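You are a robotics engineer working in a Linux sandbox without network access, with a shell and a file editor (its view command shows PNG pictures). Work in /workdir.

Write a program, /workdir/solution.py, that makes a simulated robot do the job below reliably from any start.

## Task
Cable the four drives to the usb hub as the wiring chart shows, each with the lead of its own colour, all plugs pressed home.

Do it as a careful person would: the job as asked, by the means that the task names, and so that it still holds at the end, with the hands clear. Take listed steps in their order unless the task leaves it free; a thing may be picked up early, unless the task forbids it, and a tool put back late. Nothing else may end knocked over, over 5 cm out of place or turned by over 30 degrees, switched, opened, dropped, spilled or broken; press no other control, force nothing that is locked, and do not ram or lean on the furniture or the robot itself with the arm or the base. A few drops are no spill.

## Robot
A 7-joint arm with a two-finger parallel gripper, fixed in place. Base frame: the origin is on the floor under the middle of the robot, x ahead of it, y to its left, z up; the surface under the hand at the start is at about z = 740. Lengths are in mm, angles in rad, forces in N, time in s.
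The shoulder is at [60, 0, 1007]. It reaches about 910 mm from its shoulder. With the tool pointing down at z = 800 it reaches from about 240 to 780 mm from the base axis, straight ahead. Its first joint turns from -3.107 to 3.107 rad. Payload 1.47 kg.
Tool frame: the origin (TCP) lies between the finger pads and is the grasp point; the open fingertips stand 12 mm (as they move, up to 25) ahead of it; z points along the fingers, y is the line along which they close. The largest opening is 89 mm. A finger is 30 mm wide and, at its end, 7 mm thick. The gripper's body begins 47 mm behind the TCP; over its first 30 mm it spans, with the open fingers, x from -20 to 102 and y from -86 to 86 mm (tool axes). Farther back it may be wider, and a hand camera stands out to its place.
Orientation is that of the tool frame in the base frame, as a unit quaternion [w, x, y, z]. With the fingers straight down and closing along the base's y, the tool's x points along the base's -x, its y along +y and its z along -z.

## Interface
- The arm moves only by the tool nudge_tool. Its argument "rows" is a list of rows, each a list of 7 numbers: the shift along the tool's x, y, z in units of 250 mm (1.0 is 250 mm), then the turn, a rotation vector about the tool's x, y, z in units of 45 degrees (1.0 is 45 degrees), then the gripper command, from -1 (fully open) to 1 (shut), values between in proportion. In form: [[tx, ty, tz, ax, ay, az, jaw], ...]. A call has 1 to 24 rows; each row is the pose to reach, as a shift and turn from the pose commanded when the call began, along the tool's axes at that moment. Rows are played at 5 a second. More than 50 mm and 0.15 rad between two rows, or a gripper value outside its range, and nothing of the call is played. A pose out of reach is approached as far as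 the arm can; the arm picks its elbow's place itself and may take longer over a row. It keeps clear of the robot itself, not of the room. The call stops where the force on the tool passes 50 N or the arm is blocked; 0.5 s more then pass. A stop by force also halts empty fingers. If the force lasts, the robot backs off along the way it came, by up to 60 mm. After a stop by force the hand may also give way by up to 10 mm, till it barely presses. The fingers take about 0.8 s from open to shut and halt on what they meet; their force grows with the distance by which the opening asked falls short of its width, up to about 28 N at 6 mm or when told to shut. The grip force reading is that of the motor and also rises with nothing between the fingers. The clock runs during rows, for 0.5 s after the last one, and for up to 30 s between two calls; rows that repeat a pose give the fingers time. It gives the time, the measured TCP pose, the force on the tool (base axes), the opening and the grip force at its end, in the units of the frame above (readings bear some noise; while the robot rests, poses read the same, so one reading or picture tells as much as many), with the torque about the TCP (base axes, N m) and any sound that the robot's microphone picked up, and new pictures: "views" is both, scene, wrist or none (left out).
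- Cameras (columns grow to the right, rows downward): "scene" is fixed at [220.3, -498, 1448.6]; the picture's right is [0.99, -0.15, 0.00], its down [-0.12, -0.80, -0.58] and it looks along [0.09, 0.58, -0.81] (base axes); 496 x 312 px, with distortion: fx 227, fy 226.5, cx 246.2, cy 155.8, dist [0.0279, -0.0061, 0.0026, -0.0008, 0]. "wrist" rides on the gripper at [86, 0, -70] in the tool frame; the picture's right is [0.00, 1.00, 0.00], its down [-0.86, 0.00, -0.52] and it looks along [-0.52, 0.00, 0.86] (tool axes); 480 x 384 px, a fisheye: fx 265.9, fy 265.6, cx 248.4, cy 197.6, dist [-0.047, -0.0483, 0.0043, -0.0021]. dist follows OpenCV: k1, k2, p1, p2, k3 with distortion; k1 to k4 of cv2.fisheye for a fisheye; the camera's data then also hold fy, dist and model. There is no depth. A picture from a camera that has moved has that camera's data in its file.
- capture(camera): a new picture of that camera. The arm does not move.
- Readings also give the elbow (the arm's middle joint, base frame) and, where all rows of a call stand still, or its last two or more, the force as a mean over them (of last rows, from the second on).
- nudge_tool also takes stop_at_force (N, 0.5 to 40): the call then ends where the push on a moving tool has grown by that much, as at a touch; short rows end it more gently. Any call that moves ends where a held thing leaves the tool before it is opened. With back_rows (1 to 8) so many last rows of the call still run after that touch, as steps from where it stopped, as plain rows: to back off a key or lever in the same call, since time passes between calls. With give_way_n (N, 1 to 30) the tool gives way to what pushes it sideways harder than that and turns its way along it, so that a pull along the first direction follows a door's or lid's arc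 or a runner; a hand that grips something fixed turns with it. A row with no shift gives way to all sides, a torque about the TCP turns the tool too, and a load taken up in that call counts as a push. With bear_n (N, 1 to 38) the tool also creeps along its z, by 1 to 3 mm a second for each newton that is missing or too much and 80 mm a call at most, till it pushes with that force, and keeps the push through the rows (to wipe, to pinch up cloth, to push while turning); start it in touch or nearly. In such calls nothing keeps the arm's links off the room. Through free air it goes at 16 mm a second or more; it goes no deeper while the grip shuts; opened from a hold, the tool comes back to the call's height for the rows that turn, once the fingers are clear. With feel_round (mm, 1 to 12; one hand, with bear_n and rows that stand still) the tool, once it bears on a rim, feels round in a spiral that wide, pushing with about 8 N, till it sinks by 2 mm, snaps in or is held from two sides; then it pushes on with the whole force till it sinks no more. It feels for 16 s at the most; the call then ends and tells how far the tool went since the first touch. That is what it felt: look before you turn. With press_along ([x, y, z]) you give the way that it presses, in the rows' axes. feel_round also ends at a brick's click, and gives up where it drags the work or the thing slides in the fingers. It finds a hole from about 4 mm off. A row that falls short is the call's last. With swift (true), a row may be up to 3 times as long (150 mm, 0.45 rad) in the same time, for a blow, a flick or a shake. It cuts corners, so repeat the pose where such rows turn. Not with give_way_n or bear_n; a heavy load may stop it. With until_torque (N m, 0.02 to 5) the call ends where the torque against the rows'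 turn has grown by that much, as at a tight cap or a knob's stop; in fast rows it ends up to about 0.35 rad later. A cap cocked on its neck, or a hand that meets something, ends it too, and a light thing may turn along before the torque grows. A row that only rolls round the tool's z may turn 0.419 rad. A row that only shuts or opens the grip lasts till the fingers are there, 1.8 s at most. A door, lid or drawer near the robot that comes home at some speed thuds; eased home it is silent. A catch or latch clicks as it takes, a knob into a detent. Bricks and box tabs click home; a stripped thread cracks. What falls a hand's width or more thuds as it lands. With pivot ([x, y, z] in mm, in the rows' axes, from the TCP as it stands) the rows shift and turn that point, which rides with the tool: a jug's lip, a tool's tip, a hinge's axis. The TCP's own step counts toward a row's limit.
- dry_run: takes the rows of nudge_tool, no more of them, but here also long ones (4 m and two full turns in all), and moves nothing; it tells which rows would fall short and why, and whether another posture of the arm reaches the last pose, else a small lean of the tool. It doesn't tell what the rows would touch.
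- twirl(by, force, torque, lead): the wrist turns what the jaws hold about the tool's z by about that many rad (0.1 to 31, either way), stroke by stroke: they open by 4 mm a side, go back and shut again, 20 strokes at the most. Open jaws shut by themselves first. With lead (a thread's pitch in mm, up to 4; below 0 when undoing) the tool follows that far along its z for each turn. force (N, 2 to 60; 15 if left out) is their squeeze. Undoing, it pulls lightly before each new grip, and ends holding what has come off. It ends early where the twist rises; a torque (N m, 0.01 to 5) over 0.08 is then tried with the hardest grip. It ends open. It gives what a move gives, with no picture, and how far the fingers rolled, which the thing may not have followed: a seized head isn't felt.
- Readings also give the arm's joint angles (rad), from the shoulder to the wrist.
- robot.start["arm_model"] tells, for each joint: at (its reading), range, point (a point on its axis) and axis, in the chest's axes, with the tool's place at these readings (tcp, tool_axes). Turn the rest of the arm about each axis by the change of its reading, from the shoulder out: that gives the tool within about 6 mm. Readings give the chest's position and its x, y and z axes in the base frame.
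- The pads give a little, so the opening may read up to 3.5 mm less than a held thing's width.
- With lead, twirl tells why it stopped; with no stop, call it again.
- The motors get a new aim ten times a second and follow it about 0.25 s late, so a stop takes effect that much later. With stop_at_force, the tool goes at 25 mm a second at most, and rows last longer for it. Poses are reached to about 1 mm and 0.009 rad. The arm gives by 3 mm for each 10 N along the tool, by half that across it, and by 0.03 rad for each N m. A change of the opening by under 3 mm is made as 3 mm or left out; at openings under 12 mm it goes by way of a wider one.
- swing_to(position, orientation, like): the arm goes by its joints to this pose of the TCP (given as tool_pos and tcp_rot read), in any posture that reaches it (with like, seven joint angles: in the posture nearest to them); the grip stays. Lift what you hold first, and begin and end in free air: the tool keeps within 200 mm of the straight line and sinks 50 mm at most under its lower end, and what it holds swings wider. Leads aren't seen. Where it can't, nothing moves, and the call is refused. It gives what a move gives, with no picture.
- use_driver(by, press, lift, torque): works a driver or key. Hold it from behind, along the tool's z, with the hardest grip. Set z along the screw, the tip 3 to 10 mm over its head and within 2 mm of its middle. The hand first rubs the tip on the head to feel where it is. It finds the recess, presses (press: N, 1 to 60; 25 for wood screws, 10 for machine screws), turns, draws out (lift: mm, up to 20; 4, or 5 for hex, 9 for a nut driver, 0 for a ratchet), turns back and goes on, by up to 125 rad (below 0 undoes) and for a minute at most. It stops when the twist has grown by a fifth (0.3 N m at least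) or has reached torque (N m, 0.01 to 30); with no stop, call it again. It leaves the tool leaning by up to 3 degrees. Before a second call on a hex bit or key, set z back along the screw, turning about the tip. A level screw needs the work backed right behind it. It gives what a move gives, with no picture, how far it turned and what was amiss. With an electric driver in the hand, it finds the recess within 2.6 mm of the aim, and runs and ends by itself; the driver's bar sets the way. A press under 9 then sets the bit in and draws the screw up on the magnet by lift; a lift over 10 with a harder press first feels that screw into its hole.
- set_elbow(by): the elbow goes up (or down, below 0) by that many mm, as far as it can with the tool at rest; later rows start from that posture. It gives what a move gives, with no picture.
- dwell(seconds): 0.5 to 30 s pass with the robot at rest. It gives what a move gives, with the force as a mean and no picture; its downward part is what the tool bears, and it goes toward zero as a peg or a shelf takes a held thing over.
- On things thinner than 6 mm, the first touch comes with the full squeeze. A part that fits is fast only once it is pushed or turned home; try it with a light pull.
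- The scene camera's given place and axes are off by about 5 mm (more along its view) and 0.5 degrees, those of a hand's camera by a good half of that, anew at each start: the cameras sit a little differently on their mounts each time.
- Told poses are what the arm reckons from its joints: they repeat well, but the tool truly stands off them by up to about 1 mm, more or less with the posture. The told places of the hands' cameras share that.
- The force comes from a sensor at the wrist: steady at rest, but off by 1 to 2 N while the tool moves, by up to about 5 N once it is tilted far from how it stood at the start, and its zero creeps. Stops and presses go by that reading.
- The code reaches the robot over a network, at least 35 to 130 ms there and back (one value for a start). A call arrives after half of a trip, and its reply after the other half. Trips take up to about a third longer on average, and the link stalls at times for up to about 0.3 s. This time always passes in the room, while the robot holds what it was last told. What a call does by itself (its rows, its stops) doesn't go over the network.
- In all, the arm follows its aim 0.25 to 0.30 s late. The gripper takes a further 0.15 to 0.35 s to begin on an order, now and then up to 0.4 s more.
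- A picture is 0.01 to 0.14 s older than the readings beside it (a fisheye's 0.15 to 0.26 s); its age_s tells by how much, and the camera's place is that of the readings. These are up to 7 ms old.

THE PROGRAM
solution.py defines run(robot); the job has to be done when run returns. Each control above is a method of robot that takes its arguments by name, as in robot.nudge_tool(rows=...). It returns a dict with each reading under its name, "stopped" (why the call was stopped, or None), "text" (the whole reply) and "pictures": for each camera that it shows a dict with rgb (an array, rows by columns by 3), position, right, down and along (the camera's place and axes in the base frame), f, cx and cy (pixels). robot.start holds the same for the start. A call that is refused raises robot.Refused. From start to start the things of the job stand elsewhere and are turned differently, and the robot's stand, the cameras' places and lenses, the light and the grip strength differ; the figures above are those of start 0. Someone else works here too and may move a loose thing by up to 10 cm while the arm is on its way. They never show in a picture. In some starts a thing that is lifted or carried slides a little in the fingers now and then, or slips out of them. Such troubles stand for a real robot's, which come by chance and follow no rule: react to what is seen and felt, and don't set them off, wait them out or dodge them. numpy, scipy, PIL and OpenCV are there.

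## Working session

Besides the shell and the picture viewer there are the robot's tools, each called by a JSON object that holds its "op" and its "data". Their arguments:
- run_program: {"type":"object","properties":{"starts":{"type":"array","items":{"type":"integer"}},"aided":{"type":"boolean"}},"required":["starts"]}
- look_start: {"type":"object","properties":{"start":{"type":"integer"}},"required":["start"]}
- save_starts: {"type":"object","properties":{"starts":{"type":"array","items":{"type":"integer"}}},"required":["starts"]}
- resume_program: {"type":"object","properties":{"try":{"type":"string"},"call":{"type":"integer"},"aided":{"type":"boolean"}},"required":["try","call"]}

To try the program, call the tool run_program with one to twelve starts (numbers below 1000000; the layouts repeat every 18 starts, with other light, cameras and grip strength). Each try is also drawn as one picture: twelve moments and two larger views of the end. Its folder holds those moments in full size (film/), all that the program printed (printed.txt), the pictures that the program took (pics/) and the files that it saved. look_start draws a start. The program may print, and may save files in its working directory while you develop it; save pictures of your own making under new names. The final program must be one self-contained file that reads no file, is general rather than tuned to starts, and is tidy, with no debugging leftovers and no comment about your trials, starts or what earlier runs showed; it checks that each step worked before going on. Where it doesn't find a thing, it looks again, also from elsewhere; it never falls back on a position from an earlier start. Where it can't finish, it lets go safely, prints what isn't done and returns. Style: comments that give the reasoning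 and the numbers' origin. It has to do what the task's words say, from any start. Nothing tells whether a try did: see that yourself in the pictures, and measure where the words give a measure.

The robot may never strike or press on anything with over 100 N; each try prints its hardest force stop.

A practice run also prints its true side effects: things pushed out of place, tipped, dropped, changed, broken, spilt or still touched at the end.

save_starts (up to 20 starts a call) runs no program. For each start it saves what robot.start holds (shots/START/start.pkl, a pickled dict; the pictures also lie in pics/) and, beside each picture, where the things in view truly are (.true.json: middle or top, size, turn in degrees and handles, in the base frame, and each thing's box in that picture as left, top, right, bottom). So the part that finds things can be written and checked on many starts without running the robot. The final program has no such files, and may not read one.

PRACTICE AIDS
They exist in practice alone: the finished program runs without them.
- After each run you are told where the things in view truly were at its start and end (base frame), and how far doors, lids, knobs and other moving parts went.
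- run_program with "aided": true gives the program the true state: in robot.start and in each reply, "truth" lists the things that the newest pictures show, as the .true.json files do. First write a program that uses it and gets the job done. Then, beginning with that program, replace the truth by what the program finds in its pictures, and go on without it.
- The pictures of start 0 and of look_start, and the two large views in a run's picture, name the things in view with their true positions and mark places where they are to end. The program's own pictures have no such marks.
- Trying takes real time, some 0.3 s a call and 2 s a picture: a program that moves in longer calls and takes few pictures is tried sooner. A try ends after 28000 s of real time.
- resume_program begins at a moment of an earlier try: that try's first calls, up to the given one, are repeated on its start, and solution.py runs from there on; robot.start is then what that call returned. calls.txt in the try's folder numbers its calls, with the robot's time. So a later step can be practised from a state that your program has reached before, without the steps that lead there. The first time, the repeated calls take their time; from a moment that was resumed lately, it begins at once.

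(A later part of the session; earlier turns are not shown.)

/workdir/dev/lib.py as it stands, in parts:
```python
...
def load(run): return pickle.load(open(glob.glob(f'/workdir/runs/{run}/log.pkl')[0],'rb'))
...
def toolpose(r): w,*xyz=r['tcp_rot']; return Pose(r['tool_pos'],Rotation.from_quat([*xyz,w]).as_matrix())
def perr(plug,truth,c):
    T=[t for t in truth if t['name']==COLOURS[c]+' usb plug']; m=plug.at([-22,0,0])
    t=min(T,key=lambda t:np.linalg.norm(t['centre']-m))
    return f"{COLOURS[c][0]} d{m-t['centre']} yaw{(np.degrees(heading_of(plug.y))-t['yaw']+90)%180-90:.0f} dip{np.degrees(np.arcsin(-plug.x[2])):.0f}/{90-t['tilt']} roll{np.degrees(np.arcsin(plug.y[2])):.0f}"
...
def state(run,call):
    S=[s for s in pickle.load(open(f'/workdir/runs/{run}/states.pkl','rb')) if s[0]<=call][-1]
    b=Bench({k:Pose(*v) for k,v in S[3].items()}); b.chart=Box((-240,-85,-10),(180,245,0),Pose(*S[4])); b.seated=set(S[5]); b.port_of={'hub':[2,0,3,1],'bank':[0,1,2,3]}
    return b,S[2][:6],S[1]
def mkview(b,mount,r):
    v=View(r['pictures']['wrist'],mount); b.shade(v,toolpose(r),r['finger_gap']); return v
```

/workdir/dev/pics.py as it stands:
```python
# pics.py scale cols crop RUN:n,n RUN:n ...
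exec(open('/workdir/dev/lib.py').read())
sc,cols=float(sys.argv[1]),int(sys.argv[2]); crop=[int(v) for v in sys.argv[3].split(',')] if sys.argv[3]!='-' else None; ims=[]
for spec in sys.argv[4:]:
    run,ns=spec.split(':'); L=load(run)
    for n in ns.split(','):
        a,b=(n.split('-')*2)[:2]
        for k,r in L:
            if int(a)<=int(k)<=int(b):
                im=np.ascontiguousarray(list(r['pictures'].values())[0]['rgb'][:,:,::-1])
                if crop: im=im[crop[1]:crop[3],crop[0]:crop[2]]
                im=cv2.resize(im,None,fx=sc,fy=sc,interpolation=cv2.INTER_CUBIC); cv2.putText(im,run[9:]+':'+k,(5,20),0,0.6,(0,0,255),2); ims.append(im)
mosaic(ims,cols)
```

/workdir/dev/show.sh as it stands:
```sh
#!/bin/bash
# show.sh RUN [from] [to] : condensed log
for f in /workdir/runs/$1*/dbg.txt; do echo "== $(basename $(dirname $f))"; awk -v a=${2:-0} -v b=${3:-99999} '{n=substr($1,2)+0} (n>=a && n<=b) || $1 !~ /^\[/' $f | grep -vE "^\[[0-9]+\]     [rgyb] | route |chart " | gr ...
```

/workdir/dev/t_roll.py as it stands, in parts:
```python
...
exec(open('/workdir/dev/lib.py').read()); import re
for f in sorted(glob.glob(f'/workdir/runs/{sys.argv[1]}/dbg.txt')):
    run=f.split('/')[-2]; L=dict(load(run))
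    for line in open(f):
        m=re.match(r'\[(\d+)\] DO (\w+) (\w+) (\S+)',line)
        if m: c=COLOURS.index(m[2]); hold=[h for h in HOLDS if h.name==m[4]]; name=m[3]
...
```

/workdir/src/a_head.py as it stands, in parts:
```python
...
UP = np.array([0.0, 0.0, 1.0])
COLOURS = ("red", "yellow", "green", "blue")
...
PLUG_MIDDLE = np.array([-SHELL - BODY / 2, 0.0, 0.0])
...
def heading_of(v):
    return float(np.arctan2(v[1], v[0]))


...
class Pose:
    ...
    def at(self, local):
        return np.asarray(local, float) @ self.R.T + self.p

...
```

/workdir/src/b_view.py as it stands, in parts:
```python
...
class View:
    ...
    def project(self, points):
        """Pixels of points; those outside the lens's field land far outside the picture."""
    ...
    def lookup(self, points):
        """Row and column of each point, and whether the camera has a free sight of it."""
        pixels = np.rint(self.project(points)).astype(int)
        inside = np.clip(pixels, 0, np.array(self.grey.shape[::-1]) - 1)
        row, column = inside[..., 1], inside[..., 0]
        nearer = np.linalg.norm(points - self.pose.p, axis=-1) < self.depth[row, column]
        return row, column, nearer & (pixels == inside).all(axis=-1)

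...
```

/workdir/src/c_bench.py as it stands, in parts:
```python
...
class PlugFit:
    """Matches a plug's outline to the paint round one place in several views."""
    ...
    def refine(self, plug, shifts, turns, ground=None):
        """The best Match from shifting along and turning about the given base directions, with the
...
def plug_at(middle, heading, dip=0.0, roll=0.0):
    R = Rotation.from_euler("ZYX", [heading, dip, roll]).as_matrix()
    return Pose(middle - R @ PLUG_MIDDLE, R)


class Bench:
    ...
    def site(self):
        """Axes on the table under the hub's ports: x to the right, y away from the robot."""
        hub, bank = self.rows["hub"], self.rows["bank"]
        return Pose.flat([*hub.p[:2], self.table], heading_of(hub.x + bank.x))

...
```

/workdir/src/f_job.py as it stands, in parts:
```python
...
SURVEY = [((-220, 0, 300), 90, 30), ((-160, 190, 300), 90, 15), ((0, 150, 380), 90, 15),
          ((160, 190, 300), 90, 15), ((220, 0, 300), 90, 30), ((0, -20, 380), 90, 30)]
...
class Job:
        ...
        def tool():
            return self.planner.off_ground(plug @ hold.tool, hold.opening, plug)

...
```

View /workdir/runs/021_start3/film.png

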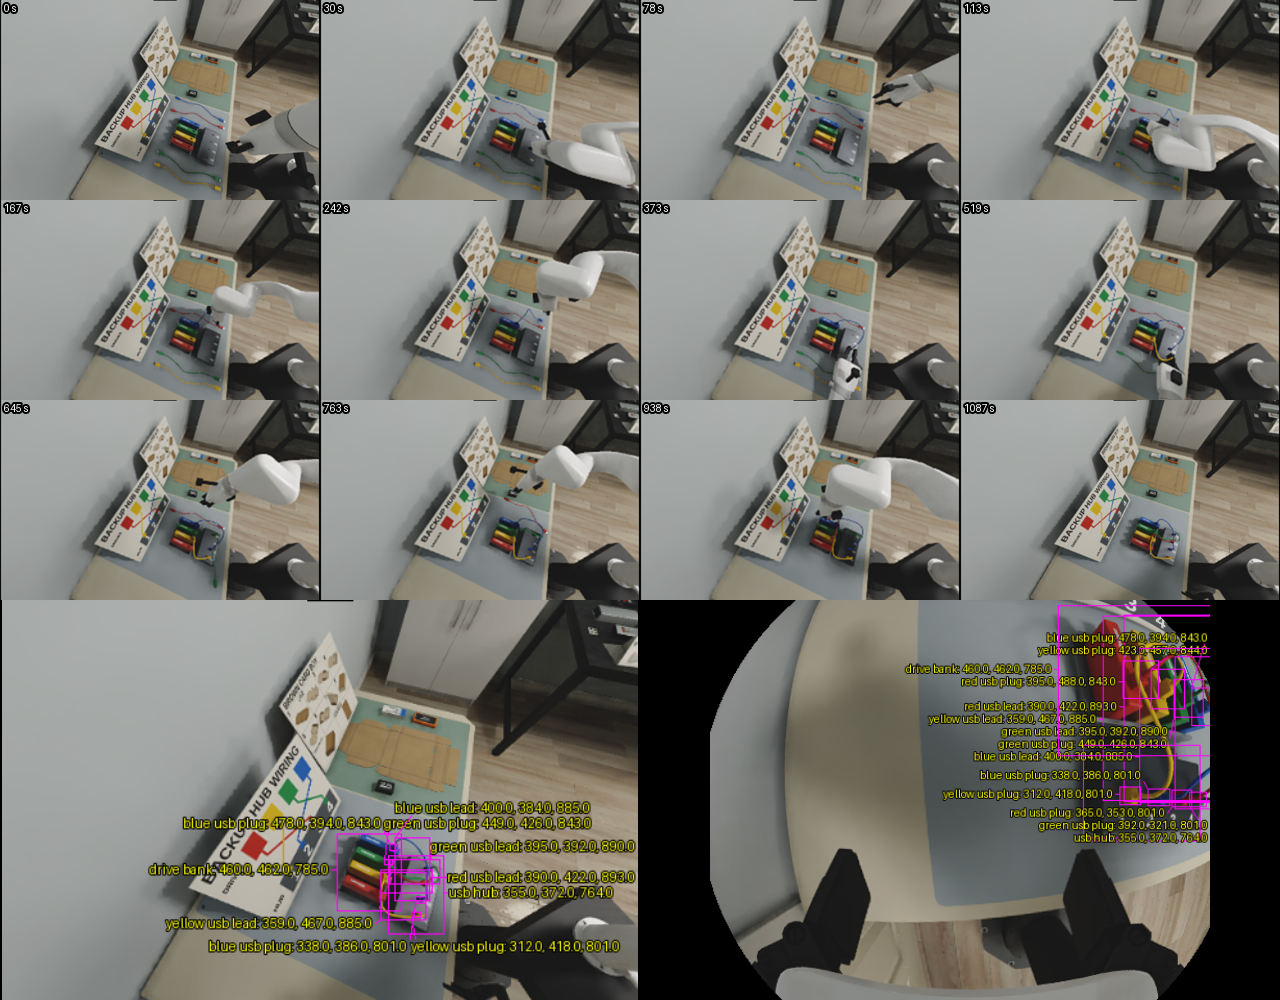

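```bash
cd /workdir && cat > dev/sum.sh <<'E'
#!/bin/bash
# one line per step
G="DO|TROUBLE|Error|searched|REFUSED|SURVEY|withdrawn|peck|FETCH" W=200 /workdir/dev/show.sh "$@" | python3 -c "
import sys,re
n=0;old=set()
for l in sys.stdin:
    l=l.strip()
    if 'peck' in l: n+=1; continue
    if n: print(f' p{n}',end=''); n=0
    if l.startswith('=='): print('\n'+l,end=''); old=set()
    elif 'SURVEY' in l:
        s=set(re.findall(r\"'(\w\w)'\",l)); print(''.join(' +'+x for x in s-old)+''.join(' LOST-'+x for x in old-s),end=''); old=s
    elif ' DO ' in l: w=l.split(); print('\n'+w[0],w[2][0]+w[3][0],w[4],w[5] if w[5]!='direct' else '',w[-1],end='')
    else: print(' |',re.sub(r'TROUBLE |the | as on a plug|stopped in row.*|where it had been','',l)[:90],end='')
print()"
E
chmod +x dev/sum.sh; dev/sum.sh '021_start[0278]'
```

```text
== 021_start0
[64] bb N58/4a0  -1 p1 +bb
[126] bh N45/21b0  -1 p3 | [177] fingers are 4 mm apart, not 6 mm fingers are 4 mm apart, not 6 mm
[197] bh N30/18b0  -1 | [212] hand met something
[232] bh N58/4a0  1 p1 +bh
[284] yb N58/4a0  1 p1 +yb
[339] yh N45/21a0  -1 p1 +yh
[387] gh B0/4a0 stage 0
[431] gh N52/4a0  1 | [454] REFUSED swing [0.2 0.7 -0.1] [2. 1.1 -2. 2.6 1. 0.9 0.4] [2.2 0.9 -2.2 2.7 0.7 0.6 0 p3 +gh
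[509] rb B15/4b0 stage 0
[553] rb N0/4a0  -1 p13 | [724] no free way was found for arm red plug did not go home | [728] look ((-160, 190, 300), 90, 15) no free way was found for arm | [747] searched hub [5.8 -12.9 0. ] 3 2 LOST-yb LOST-bb
[747] rb B-40/4b0 stage 0 | [758] hand met something
[777] yb N45/21a1  -1 | [786] yellow plug was not  seen
[808] bb B30/4b0 stage 0 | [819] blue plug was not  seen
== 021_start2
[65] bb N58/4a0  -1 p2 +bb
[129] bh N45/21a0  1 p1 +bh
[178] yb N52/4a0  1 | [183] REFUSED swing [0.3 -0.7 -0. ] [2.1 0.6 -0.8 1.9 -0.8 0.2 1.4] [2.3 0.7 -1. 2. -0.2 0 | [184] REFUSED swing [1.6 -0. 1.4] [2. 0.6 -0.6 1.8 -1. 0.2 1.7] [2.2 0.8 -0.9 1.9 -0.5 0.  | [185] REFUSED swing [0.3 0.2 0.4] [1.9 0.7 -0.5 1.7 -1.5 0.2 2.2] [2.3 1. -0.9 1.9 -0.1 -0 p1 +yb
[241] yh N45/21a0  -1 | [257] fingers are 4 mm apart, not 6 mm
[277] yh N30/18a0  -1 p1 +yh
[329] gh B15/4a0 stage 0 | [340] green plug was not  seen
[359] gh B15/4b0 stage 0 | [369] green plug was not  seen
[388] gb B-40/4b0 stage 0 | [409] REFUSED swing [0.2 0.1 0.2] [1.8 0.5 0. 1.9 -0.9 1. 2.3] [2.1 0.6 -0.3 1.9 -0.8 0.8 
[429] gb N58/4a0  -1 | [457] no free way was found for arm
[480] gb N52/4a0  -1 | [504] no free way was found for arm
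[526] rh B0/4a0 stage 0
[566] rh N58/4a0  -1 | [590] REFUSED swing [-0.5 -0.3 0.6] [1.6 -0.3 -0.8 2.7 -0.5 0.4 -0.2] [1.1 -0.3 -0.2 2.7 - p1 +rh
[620] gb N45/4a0  -1 p1 +gb
[677] rb N60/24a0  -1 p1 +rb LOST-gb
[733] gb N30/18a0  1 p13 | [936] green plug did not go home
== 021_start7 | [28] a pose is out of reach | [57] a pose is out of reach | [87] a pose is out of reach | [115] a pose is out of reach | AttributeError: 'NoneType' object has no attribute 'site'
== 021_start8
[63] bb N58/4a0  -1 p1 +bb
[119] bh N45/21a0  1 p1 +bh
[174] yb N52/4a0  1 | [180] REFUSED swing [0.6 -0.7 0. ] [1.9 0.5 -0.8 2. -1.3 0.2 1.9] [2.2 0.7 -1.2 2.1 -0.6 - | [181] REFUSED swing [1.1 -0. 0.2] [1.9 0.6 -0.8 1.9 -1.3 0.2 2. ] [2.1 0.8 -1.1 2. -0.5 -0 | [182] REFUSED swing [-0.4 0.4 0.5] [1.8 0.9 -0.5 1.6 -1. 0.3 1.9] [2. 1. -0.8 1.6 -0.5 0.2 p1 +yb
[236] yh N45/21a0  -1 p1 +yh
[283] gh N45/4a0  1 p1 +gh
[343] gb N30/18a0  1 p1
[397] rh B0/4a0 stage 0
[444] rh N58/4a0  -1 p13 | [601] red plug did not go home
[623] rb B0/4b0 stage 0
[667] rh N52/4a0  -1 p1
[725] gb B-40/7a3 stage 0 | [733] hand met something | [735] withdrawn  | [753] searched hub [-6.6 19.2 0. ] 3 2 LOST-yh LOST-gh LOST-bh
[753] yh N45/21a0  -1 | [772] fingers are 3 mm apart, not 6 mm | [791] searched hub [-8.9 19.8 0. ] 6 5
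[791] yh N58/4a0  -1 | [808] fingers are 0 mm apart, not 6 mm | [829] searched hub [-6.6 17. 0. ] 5 4
[829] rh N45/21a0  1 p3 | [875] fingers are 4 mm apart, not 6 mm fingers are 5 mm apart, not 6 mm | [897] searched hub [-10.2 14.4 0. ] 4 6
[897] yh N30/18a0  -1 | [915] hand met something | [919] REFUSED swing [6.8 -7.3 -2.3] [1.9 0.9 -0.2 1.2 -0.8 1.8 -0.4] [1.9 0.9 -0.3 1.1 -0. | [937] searched hub [-0.6 -2.8 0. ] 4 5
```

```bash
cd /workdir && dev/show.sh 021_start0 553 600; dev/show.sh 021_start0 700 747 | tail -5;  dev/show.sh 021_start8 444 510; dev/show.sh 021_start17 65 125; dev/show.sh 021_start7 0 30 | head -5; G=SURVEY dev/show.sh '021_start[08]' 380 | cut -c1-90
```

```text
== 021_start0
[553] SURVEY t 755.6 hub [405.8 -121.9 788.4] -134.8 bank [479.6 -233.2 830.4] ['bb', 'bh', 'gh', 'yb', 'yh']
[553] choices 2.7 rb213 N0/4a0; 5.0 rb317 N0/4b0; 5.3 rb213 None; 6.4 rb317 None; 12.2 rh317 N45/4a0; 12.5 rh317 None;
[553] DO red bank N0/4a0 direct way -1
[557] close 0.91 err[-2.3 -0.3 0.9] tdip0 dip-0 roll0
[559] close 0.89 err[-2. -0.5 0.9] tdip0 dip-0 roll0
[561] close 0.88 err[-2.7 -0.1 0.9] tdip0 dip-0 roll0
[563] touched [0.1 -0.1 -0.8]
[565] close 0.88 err[-3. -0.3 0.8] tdip0 dip-0 roll0
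[568] gripped 5.9 true[3. 0.2 0.2] tilt90 yaw-0
[573] port seen 0.24 [-1.4 1.1 0. ] held err[-2.4 0.2 -6.7] tdip70 dip90 roll-0
[573] peck 0 0 0
[578] touch [-0.5 0.6 -6.5] free [-0.7 -2.4 -3.5]
[580] 12 sink 0.9 [2.2 -1.8 12.8] 5.9 False
[581] 22 sink 1.6 [5.8 -3.2 20.8] 5.9 False
[583] 32 sink 3.4 [10.6 -5.7 33.8] 5.9 False
[584] 42 sink 3.5 [7.5 -6.6 43.4] 5.9 False
[587] true[-7.6 0.9 -7.6] tilt20 yaw3
[587] peck 2.5 0 0
[592] touch [-0.4 0. -4.2] free [-1.3 -2.8 -4.1]
[595] 12 sink 4.9 [-6.1 -2.9 14. ] 5.9 False
[596] 22 sink 4.9 [-6.5 -4.5 22.4] 5.9 False
[597] 32 sink 5.0 [-7.1 -7.9 33.6] 5.9 False
[598] 42 sink 5.1 [-7.5 -9.6 41.8] 5.9 False
[747] searched hub [5.8 -12.9 0. ] 3 2
[747] SURVEY t 1024.7 hub [394.1 -117.9 788.4] -134.9 bank [484.3 -230.2 830.4] ['bh', 'gh', 'yh']
[747] choices 13.0 rb51 None; 16.0 rh51 None;
[747] staging rb (8.5, B-40/4b0, array([-161.5, 140. , 4.5]), array([-1., -0., 0.]))
[747] DO red bank B-40/4b0 stage way 0
== 021_start8
[444] SURVEY t 622.4 hub [297.2 439.9 788.5] -45.2 bank [404.8 544.5 830.5] ['bb', 'bh', 'gh', 'yb', 'yh']
[444] choices 6.2 rb-105 None; 6.7 rh225 N58/4a0; 8.3 rh-105 None; 9.9 rh225 None; 11.8 rb225 N58/4a0; 13.9 rb225 None;
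[444] staging rb (4.6, B0/4b0, array([163.5, -53.8, 4.5]), array([-0.8, -0.6, 0. ]))
[444] DO red hub N58/4a0 direct way -1
[450] close 0.92 err[-1.1 -0.5 1. ] tdip0 dip-0 roll0
[452] close 0.92 err[-0.2 0.3 1. ] tdip0 dip-0 roll0
[454] close 0.93 err[-0.3 0.2 1. ] tdip0 dip-0 roll0
[456] touched [0.5 -0.1 -1.1]
[460] close 0.94 err[-0.4 0.2 0.6] tdip0 dip-0 roll0
[463] gripped 5.9 true[0.9 0.7 0.4] tilt90 yaw0
[471] port seen 0.3 [2.3 2.5 0. ] held err[-1.4 0.1 0.3] tdip90 dip90 roll0
[471] peck 0 0 0
[474] touch [-0.3 0.6 0.6] free [-1. -0.7 -0.2]
[476] 12 sink 0.7 [0.5 0.6 12.2] 5.9 False
[479] true[-5.5 1. -0.7] tilt1 yaw0
[479] peck 2.5 0 0
[484] touch [-0.5 0.1 0.5] free [-0.7 -0.2 -0.2]
[486] 12 sink 0.9 [0.4 0. 12.8] 5.9 False
[488] 22 sink 1.1 [0.3 2. 22.2] 6.4 False
[491] true[-5.5 1.7 -0. ] tilt5 yaw1
[491] peck -2.5 0 0
[495] touch [0. 0.1 0.4] free [-0.4 -0.4 -0.4]
[497] 12 sink 0.3 [0.6 -2.9 13.8] 5.9 False
[500] true[-5.5 -1.2 -2.8] tilt5 yaw1
[500] peck 0 0 14
[505] touch [-0.4 0.2 -0.2] free [-1. -0.5 -0.5]
[507] 12 sink 0.4 [0.5 -0.2 12.3] 6.4 False
[510] true[-5.5 0.3 -0. ] tilt5 yaw16
[510] peck 0 0 -14
== 021_start17
[65] SURVEY t 72.0 hub [327.9 401.1 789.6] -43.6 bank [423.2 501.4 831.6] []
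[65] choices 1.4 bb258 N58/4a0; 1.9 yb296 N58/4a0; 2.1 bh258 N58/4a0; 2.7 yb-57 N0/4b0; 3.2 yh296 N58/4a0; 4.5 bb-92 N0/4b0;
[65] DO blue bank N58/4a0 direct way -1
[69] close 0.91 err[0.3 0.6 2.1] tdip0 dip-0 roll0
[71] close 0.92 err[0.5 0.2 2.1] tdip0 dip-0 roll0
[73] close 0.93 err[0.2 -0.1 2.1] tdip0 dip-0 roll0
[75] touched [0.5 -0.5 -0.9]
[79] close 0.93 err[0.2 0.2 1.9] tdip0 dip-0 roll0
[84] gripped 5.9 true[-0.2 -0.2 -0.9] tilt90 yaw1
[91] port seen 0.96 [-0.7 -0.5 0. ] held err[-1.9 -0.4 -0.6] tdip87 dip90 roll-0
[91] peck 0 0 0
[94] touch [0.4 0.4 0.6] free [0.5 0.5 1. ]
[96] 12 sink 0.4 [-0.1 -2.8 11.1] 5.9 False
[99] true[-3.4 -0.1 -0. ] tilt1 yaw-7
[99] peck 2.5 0 0
[102] touch [-0.6 0.1 1. ] free [0.4 0.3 1.2]
[104] 12 sink 0.4 [-0.2 -2.8 12.5] 5.9 False
[107] true[-4.4 -0.1 1.4] tilt2 yaw-8
[107] peck -2.5 0 0
[110] touch [0.2 0.2 0.8] free [0.3 0.5 1.2]
[112] 12 sink 0.3 [0.2 -0.6 11.7] 5.9 False
[115] true[-4.4 -0.1 -1.5] tilt3 yaw-9
[115] peck 0 0 14
[120] touch [-0.1 0.2 0.4] free [0.1 0.5 1. ]
[122] 12 sink 0.8 [0.4 -0.1 11.4] 5.9 False
[124] 22 sink 1.3 [0. 2.8 20.8] 5.9 False
== 021_start7
[4] scores [0.84, 0.74, 0.79]
[28] TROUBLE a pose is out of reach
 File "solution.py", line 1548, in run
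 try: _run(SPY)
== 021_start0
[387] SURVEY t 519.9 hub [405.8 -122.3 788.4] -135.0 bank [480. -233.1 830.4] ['bb', 'bh',
[431] SURVEY t 589.3 hub [405.8 -122.9 788.4] -134.8 bank [480.3 -233.1 830.4] ['bb', 'bh'
[509] SURVEY t 691.9 hub [405.6 -122.1 788.4] -134.8 bank [479.8 -232.9 830.4] ['bb', 'bh'
[553] SURVEY t 755.6 hub [405.8 -121.9 788.4] -134.8 bank [479.6 -233.2 830.4] ['bb', 'bh'
[747] SURVEY t 1024.7 hub [394.1 -117.9 788.4] -134.9 bank [484.3 -230.2 830.4] ['bh', 'gh
[777] SURVEY t 1083.9 hub [393.1 -117.7 788.4] -134.9 bank [496.5 -231.3 830.4] ['bh', 'gh
[808] SURVEY t 1143.0 hub [393.6 -118.1 788.4] -134.9 bank [502. -225.9 830.4] ['bh', 'gh'
[843] SURVEY t 1208.9 hub [393.7 -117.8 788.4] -134.9 bank [501.9 -225.4 830.4] ['bh', 'gh
== 021_start8
[397] SURVEY t 548.5 hub [297.2 439.9 788.5] -45.2 bank [404. 543.7 830.5] ['bb', 'bh', 'g
[444] SURVEY t 622.4 hub [297.2 439.9 788.5] -45.2 bank [404.8 544.5 830.5] ['bb', 'bh', '
[623] SURVEY t 832.5 hub [299.2 441.1 788.5] -45.2 bank [404.2 544.1 830.5] ['bb', 'bh', '
[667] SURVEY t 897.8 hub [299.6 440.5 788.5] -45.2 bank [405.8 543.4 830.5] ['bb', 'bh', '
[725] SURVEY t 977.7 hub [299.6 440.5 788.5] -45.2 bank [404.5 544.4 830.5] ['bb', 'bh', '
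[753] SURVEY t 1023.0 hub [299. 435.5 788.5] -45.2 bank [404.9 543.5 830.5] ['bb', 'yb']
[791] SURVEY t 1085.4 hub [305.2 442.9 788.5] -44.7 bank [404.9 543.3 830.5] ['bb', 'yb']
[829] SURVEY t 1140.2 hub [305.5 441.6 788.5] -44.1 bank [404.9 543.9 830.5] ['bb', 'yb']
[897] SURVEY t 1233.7 hub [310.1 460.1 788.5] -38.5 bank [404.2 543.9 830.5] ['bb', 'yb']
[937] SURVEY t 1293.4 hub [310.2 455.8 788.5] -33.8 bank [404.7 543.5 830.5] ['bb', 'yb']
```

```bash
cd /workdir && awk '$1>=568 && $1<=578' runs/021_start0/trace.txt | cut -c1-120; awk '$1>=84 && $1<=92' runs/021_start17/trace.txt | cut -c1-120; grep -E "true" runs/021_start8/dbg.txt | awk '{n=substr($1,2)+0} n>470 && n<600' | tr -s ' ' | tr '\n' ';';  echo; grep -E "true" runs/021_start17/dbg.txt | awk '{n=substr($1,2)+0} n>90 && n<230' | tr -s ' ' | tr '\n' ';'; python3 dev/pics.py 1 4 - 021_start0:568,573,587 021_start8:471,479 021_start17:91,99,107
```

```text
569 nudge t=779.6 p=[641.2, -211.5, 795.3] F=[-0.1, -0.4, -0.9] T=[0.04, -0.01, 0.02] gap=5.9 q=[-0.4, 0.7, 0.0, 1.6, -0
570 swing t=781.4 p=[625.0, -214.7, 880.4] F=[0.3, -1.6, -1.9] T=[0.17, 0.13, -0.08] gap=5.9 q=[-0.2, 0.8, -0.1, 1.1, -0
571 swing t=783.3 p=[546.0, -174.7, 912.2] F=[-1.3, -2.7, -4.0] T=[-0.35, 0.4, -0.17] gap=5.9 q=[0.2, 1.3, -0.4, 0.8, -0
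572 swing t=784.4 p=[521.7, -153.2, 915.8] F=[-0.6, -2.7, -3.5] T=[-0.3, 0.34, -0.21] gap=5.9 q=[0.2, 1.1, -0.3, 1.1, -0
574 nudge t=786.8 p=[521.8, -152.9, 886.9] F=[-1.0, -2.8, -3.5] T=[-0.3, 0.35, -0.19] gap=5.9 q=[0.2, 1.2, -0.3, 1.0, -0
575 nudge t=787.6 p=[521.9, -152.9, 887.8] F=[-0.9, -2.6, -3.5] T=[-0.31, 0.36, -0.2] gap=5.9 q=[0.2, 1.2, -0.3, 1.0, -0
576 nudge t=788.4 p=[522.0, -154.2, 887.7] F=[-1.2, -2.8, -3.6] T=[-0.31, 0.38, -0.19] gap=5.9 q=[0.2, 1.2, -0.3, 1.0, -
577 nudge t=789.2 p=[520.8, -152.8, 887.9] F=[-0.7, -2.4, -3.5] T=[-0.31, 0.36, -0.19] gap=5.9 q=[0.2, 1.2, -0.3, 1.0, -
578 nudge t=792.6 p=[522.4, -153.5, 874.3] F=[-1.0, -2.8, -3.1] T=[-0.35, 0.39, -0.18] gap=5.9 q=[0.2, 1.2, -0.3, 1.0, -
85 nudge t=98.4 p=[603.2, 399.5, 796.7] F=[-0.6, -0.7, 0.1] T=[0.04, 0.0, 0.02] gap=5.9 q=[0.5, 0.8, 0.1, 2.0, -0.1, -0.
86 swing t=100.6 p=[557.3, 382.1, 864.9] F=[-0.5, -0.6, 0.4] T=[0.03, 0.02, 0.02] gap=5.9 q=[0.5, 0.5, 0.1, 2.3, -0.1, -
87 swing t=102.0 p=[521.7, 375.7, 879.2] F=[-0.2, -0.2, 0.0] T=[0.02, 0.02, 0.0] gap=5.9 q=[0.5, 0.3, 0.1, 2.3, -0.2, -0
88 swing t=103.3 p=[486.4, 368.6, 895.0] F=[0.1, -0.3, 0.6] T=[0.03, 0.05, 0.0] gap=5.9 q=[0.7, 0.2, 0.0, 2.2, -0.2, 0.4
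89 swing t=104.8 p=[458.0, 409.5, 907.9] F=[0.4, 0.1, 0.5] T=[0.0, 0.09, -0.03] gap=5.9 q=[0.9, 0.3, -0.0, 1.8, -0.4, 0.
90 swing t=106.1 p=[429.9, 449.6, 920.2] F=[0.0, 0.2, 0.9] T=[0.05, 0.08, -0.05] gap=5.9 q=[1.2, 0.5, -0.1, 1.5, -0.5, 1
92 nudge t=108.5 p=[428.8, 450.1, 891.2] F=[0.2, 0.2, 1.1] T=[0.06, 0.11, -0.05] gap=5.9 q=[1.2, 0.6, -0.1, 1.5, -0.5, 1
[479] true[-5.5 1. -0.7] tilt1 yaw0;[491] true[-5.5 1.7 -0. ] tilt5 yaw1;[500] true[-5.5 -1.2 -2.8] tilt5 yaw1;[510] true[-5.5 0.3 -0. ] tilt5 yaw16;[518] true[-5.5 -0.4 -0.7] tilt5 yaw-11;[528] true[-5.5 -1.1 2.8] tilt7 yaw3;[538] true[-5.5 -1.2 -4.2] tilt6 yaw5;[547] true[-5.5 1.7 -0. ] tilt5 yaw7;[557] true[-6.5 -2.6 0. ] tilt5 yaw10;[567] true[-6.5 -0.4 2.1] tilt6 yaw28;[576] true[-5.5 -0.4 -0.7] tilt5 yaw31;[585] true[-6.5 -1.1 -1.4] tilt4 yaw4;[593] true[-6.5 -0.4 2.1] tilt6 yaw4;
[99] true[-3.4 -0.1 -0. ] tilt1 yaw-7;[107] true[-4.4 -0.1 1.4] tilt2 yaw-8;[115] true[-4.4 -0.1 -1.5] tilt3 yaw-9;[129] true[-3.4 4.2 -1.4] tilt1 yaw-4;[139] true[-4.4 -0.1 -0. ] tilt2 yaw-32;[149] true[-4.4 -0.8 3.5] tilt5 yaw-20;[157] true[-4.4 -0.8 -3.6] tilt5 yaw-21;[167] true[-4.4 1.3 -1.5] tilt3 yaw-22;[177] true[-5.4 -3.6 0.7] tilt4 yaw-22;[185] true[-4.4 -1.5 1.4] tilt6 yaw-9;[195] true[-4.4 -1.5 -1.5] tilt5 yaw-9;[205] true[-5.4 -1.5 -1.5] tilt4 yaw-38;[213] true[-5.4 -2.2 2.1] tilt6 yaw-39;
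```

View /workdir/v/m.png

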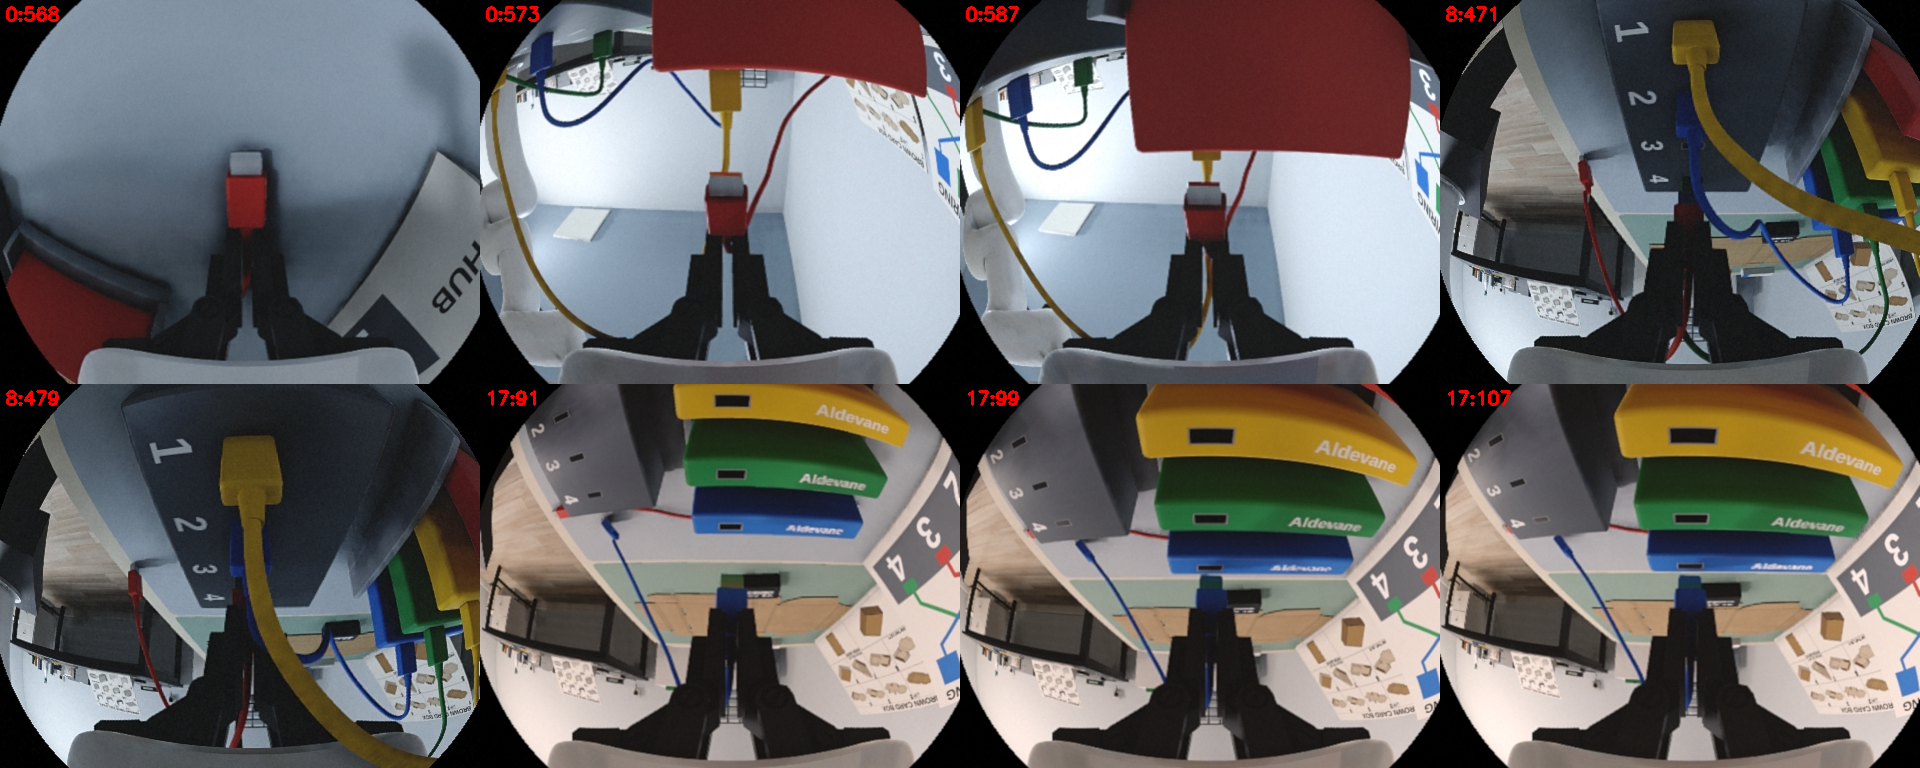

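```bash
cd /workdir && export G="DO|close|gripped|touched"; dev/show.sh 021_start3 118 214; dev/show.sh 021_start2 241 300;  dev/show.sh 021_start17 416 433; dev/show.sh 021_start2 329 369; dev/show.sh 021_start17 505 513; python3 dev/pics.py 1.3 5 100,60,400,330 021_start3:128-135,172-174 021_start2:250-257,334-340,369 021_start17:513
```

```text
== 021_start3
[118] DO blue hub N45/21a0 direct way 1
[123] close 0.9 err[0.8 1.2 1.4] tdip32 dip28 roll-0
[125] close 0.92 err[-1.1 -0.1 1.5] tdip26 dip28 roll-0
[127] close 0.9 err[-1.6 -0.1 2.4] tdip22 dip28 roll-0
[132] close 0.89 err[-2.6 0.1 4.1] tdip18 dip28 roll-0
[135] gripped 3.1 true[2.1 -0.1 -3.2] tilt71 yaw-1
[155] DO blue hub N52/4a0 direct way 1
[160] close 0.9 err[-1.8 -1.7 -0.3] tdip29 dip27 roll0
[162] close 0.92 err[-0.9 0. 0.2] tdip28 dip27 roll0
[164] close 0.92 err[-1.4 -0.1 1. ] tdip25 dip27 roll0
[169] close 0.92 err[-1.3 0.3 2.2] tdip23 dip27 roll0
[174] gripped 0.0 true[4.9 0.5 -2.6] tilt72 yaw5
[194] DO blue hub N58/4a0 direct way 1
[200] close 0.89 err[-1.8 -1.5 -0.8] tdip32 dip29 roll0
[202] close 0.89 err[-2.1 -0.6 1.3] tdip25 dip29 roll0
[204] close 0.92 err[-1.1 -0.2 3. ] tdip22 dip29 roll0
[209] close 0.91 err[-1.9 0.6 2.6] tdip22 dip29 roll0
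[214] gripped 0.0 true[2.4 -0.4 -3.5] tilt69 yaw-0
== 021_start2
[241] DO yellow hub N45/21a0 direct way -1
[245] close 0.91 err[0. 0.8 0.4] tdip28 dip25 roll0
[247] close 0.93 err[0.6 0.3 0.7] tdip25 dip25 roll0
[249] close 0.93 err[-0.4 0.5 2.4] tdip20 dip25 roll0
[254] close 0.92 err[-0.8 -0.3 3.3] tdip18 dip25 roll0
[257] gripped 4.0 true[1.7 -0.3 -2.9] tilt72 yaw1
[277] DO yellow hub N30/18a0 direct way -1
[281] close 0.93 err[0.7 -0. 0.2] tdip27 dip24 roll0
[283] close 0.94 err[0.6 0.2 0.2] tdip27 dip24 roll0
[285] close 0.94 err[0.4 0.6 0.1] tdip27 dip24 roll0
[289] close 0.95 err[0.2 0.4 -0. ] tdip27 dip24 roll0
[294] gripped 5.9 true[-0.2 -0.4 0. ] tilt63 yaw0
== 021_start17
[416] DO yellow hub N45/21a0 direct way -1
[421] close 0.92 err[-1.3 -0.3 2. ] tdip30 dip29 roll0
[423] close 0.93 err[-1. -0.7 2.1] tdip30 dip29 roll0
[425] close 0.94 err[-1.5 -1. 4.2] tdip24 dip29 roll0
[428] close 0.93 err[-2.2 0.1 4.9] tdip20 dip29 roll0
[433] gripped 3.6 true[2.2 -0.1 -4.9] tilt69 yaw1
== 021_start2
[329] DO green hub B15/4a0 stage way 0
[336] close 0.87 err[-2.6 0.5 0.5] tdip0 dip-0 roll0
[338] close 0.83 err[-2.8 -0. 0.5] tdip0 dip-0 roll0
[340] close 0.47 err[-2. 1. 0.5] tdip0 dip-0 roll0
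[359] DO green hub B15/4b0 stage way 0
[365] close 0.78 err[-1.7 -0.3 0.5] tdip0 dip-0 roll0
[367] close 0.59 err[10.6 0.7 0.5] tdip0 dip-0 roll0
[369] close 0.19 err[9.4 0.7 0.5] tdip0 dip-0 roll0
== 021_start17
[505] DO green bank B0/4b0 stage way 0
[509] close 0.87 err[-1.3 -0.7 2.1] tdip0 dip-0 roll0
[511] close 0.84 err[-1. -0.5 2.1] tdip0 dip-0 roll0
[513] close 0.44 err[-0.8 -0.4 2.1] tdip0 dip-0 roll0
```

View /workdir/v/m.png

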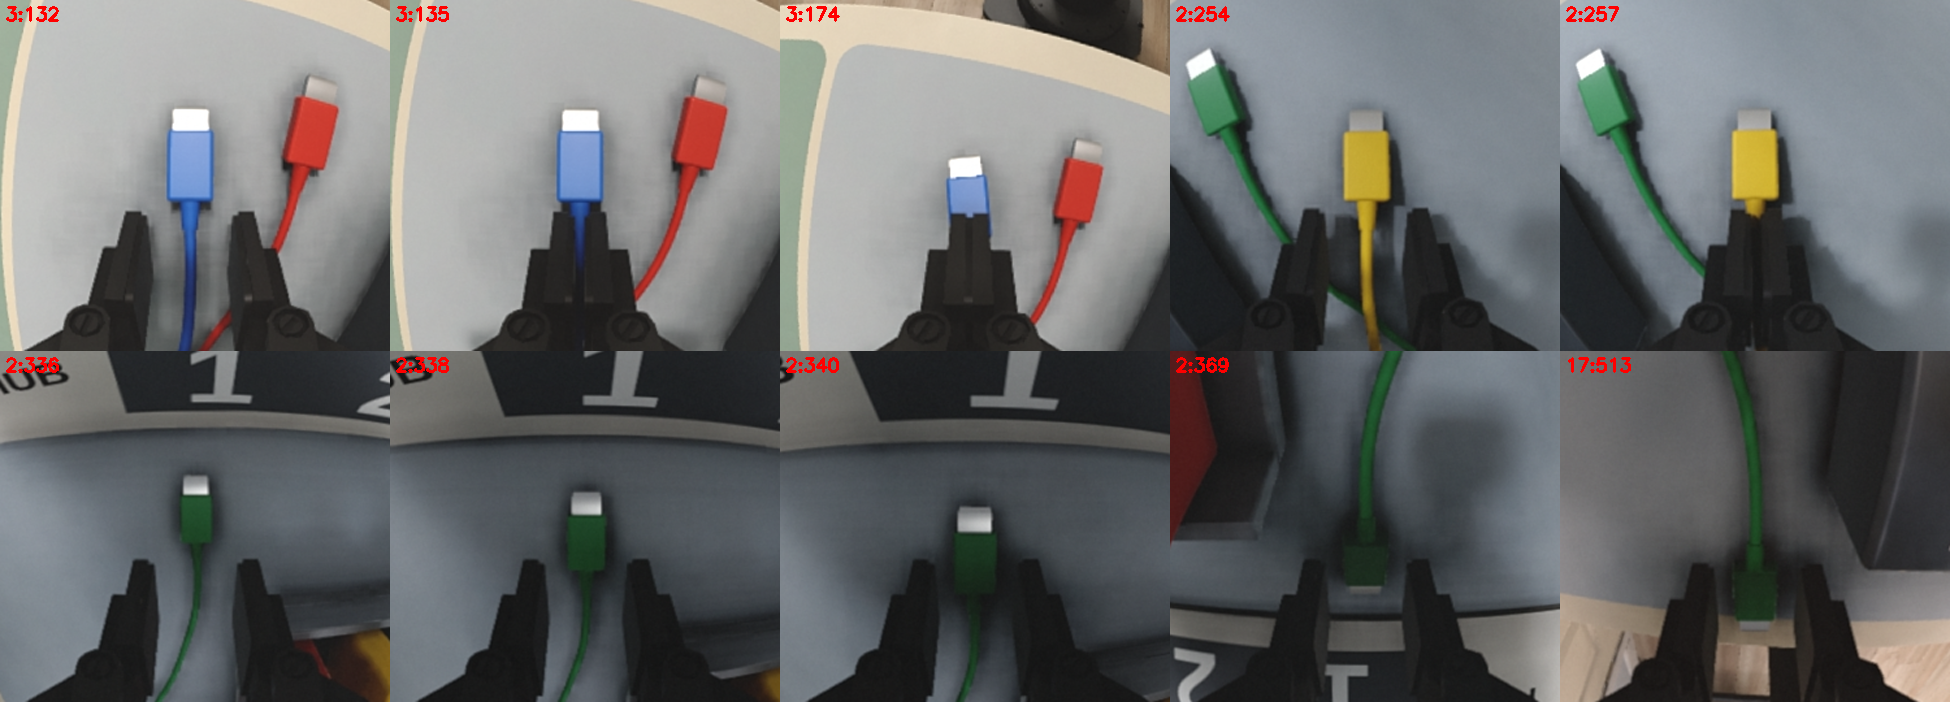

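```bash
cd /workdir && export OMP_NUM_THREADS=1 && cat > dev/t_dip.py <<'E'
exec(open('/workdir/dev/lib.py').read()); import re
E=[]
for f in sorted(glob.glob(f'/workdir/runs/{sys.argv[1]}/dbg.txt')):
    run=f.split('/')[-2]; L=dict(load(run))
    for line in open(f):
        m=re.match(r'\[(\d+)\] DO (\w+) (\w+) (\S+)',line)
        if m: c=COLOURS.index(m[2]); hn=m[4]; first=True
        m=re.match(r'\[(\d+)\]\s+close.*tdip(\d+) dip(\d+)',line)
        if m and 8<int(m[2])<75:
            r=L[m[1]]; b,mount,k=state(run,int(m[1])); v=mkview(b,mount,r); tool=toolpose(r)
            t=min([t for t in r['truth'] if t['name']==COLOURS[c]+' usb plug'],key=lambda t:np.linalg.norm(t['centre']-tool.p))
            hd=heading_of(np.cross(UP,tool.y))+(np.pi if 'b' in hn else 0); p=plug_at(np.array(t['centre']),hd,np.radians(int(m[3])))
            fit=PlugFit([v],c,p.at(PLUG_MIDDLE)); M=fit.refine(p,np.eye(3),[UP,p.y],b.table); q=M.plug
            e=round(np.degrees(np.arcsin(-q.x[2])))-int(m[2])
            if first: print('\n',run,m[1],COLOURS[c][0],hn,end=' '); first=False
            print(f"| {m[2]} was{int(m[3])-int(m[2]):+d} now{e:+d} {M.overlap:.2f}",end=' '); E.append(e)
print(np.mean(E),np.std(E))
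E
python3 dev/t_dip.py '021*'; cat > /tmp/a.py <<'E'
exec(open('/workdir/dev/lib.py').read())
for run,n in [('021_start2','340'),('021_start2','369'),('021_start17','513'),('021_start2','336')]:
    r=dict(load(run))[n]; b,mount,k=state(run,int(n)); v=mkview(b,mount,r)
    t=min([t for t in r['truth'] if t['name']=='green usb plug'],key=lambda t:np.linalg.norm(t['centre']-toolpose(r).p))
    u=v.project(np.array(t['centre'])).round().astype(int)
    print([(v.rgb[u[1]+d-1:u[1]+d+2,u[0]+e-2:u[0]+e+3].mean((0,1)).round().tolist(),round(float(v.paint[u[1]+d,u[0]+e,2]),1)) for d,e in((-12,0),(0,0),(12,0),(0,26))])
r=dict(load('021_start3')); 
for run in ['021_start3','021_start2','021_start0','021_start17','021_start8']:
    L=load(run); b,m,k=state(run,70); o=[]
    for n,r in L[k-6:k]:
        v=mkview(b,m,r); a,c,s=v.lookup(b.site.at([310,60,0]))
        if s: o.append(v.rgb[a,c].tolist())
    print('mat',o)
E
python3 /tmp/a.py
```

```text
 021_start0 132 b N45/21b0 | 34 was-3 now-3 0.76 | 34 was-3 now-4 0.71 | 34 was-3 now-4 0.78 | 28 was+3 now+0 0.72 
 021_start0 202 b N30/18b0 | 21 was-1 now-4 0.79 | 16 was+4 now+7 0.85 [([27.0, 55.0, 33.0], 0.8), ([25.0, 50.0, 31.0], 0.7), ([23.0, 42.0, 26.0], 0.4), ([27.0, 29.0, 30.0], 0.0)]
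[([24.0, 36.0, 26.0], 0.1), ([28.0, 42.0, 30.0], 0.1), ([28.0, 44.0, 30.0], 0.2), ([36.0, 40.0, 42.0], 0.0)]
[([26.0, 43.0, 25.0], 0.4), ([28.0, 44.0, 28.0], 0.4), ([27.0, 48.0, 27.0], 0.5), ([31.0, 30.0, 30.0], 0.0)]
[([36.0, 81.0, 47.0], 0.9), ([33.0, 77.0, 43.0], 1.0), ([29.0, 69.0, 38.0], 1.0), ([78.0, 85.0, 89.0], 0.0)]
mat [[150, 166, 147], [167, 185, 164], [157, 176, 155]]
mat [[150, 174, 164], [137, 158, 150], [128, 147, 139]]
mat [[137, 166, 167], [137, 166, 166], [141, 171, 171], [146, 177, 177]]
mat [[171, 182, 166], [158, 167, 153], [144, 151, 139]]
mat [[101, 129, 128], [103, 129, 129], [94, 122, 120]]Traceback (most recent call last):
  File "/workdir/dev/t_dip.py", line 10, in <module>
    r=L[m[1]]; b,mount,k=state(run,int(m[1])); v=mkview(b,mount,r); tool=toolpose(r)
      ~^^^^^^
KeyError: '211'
```

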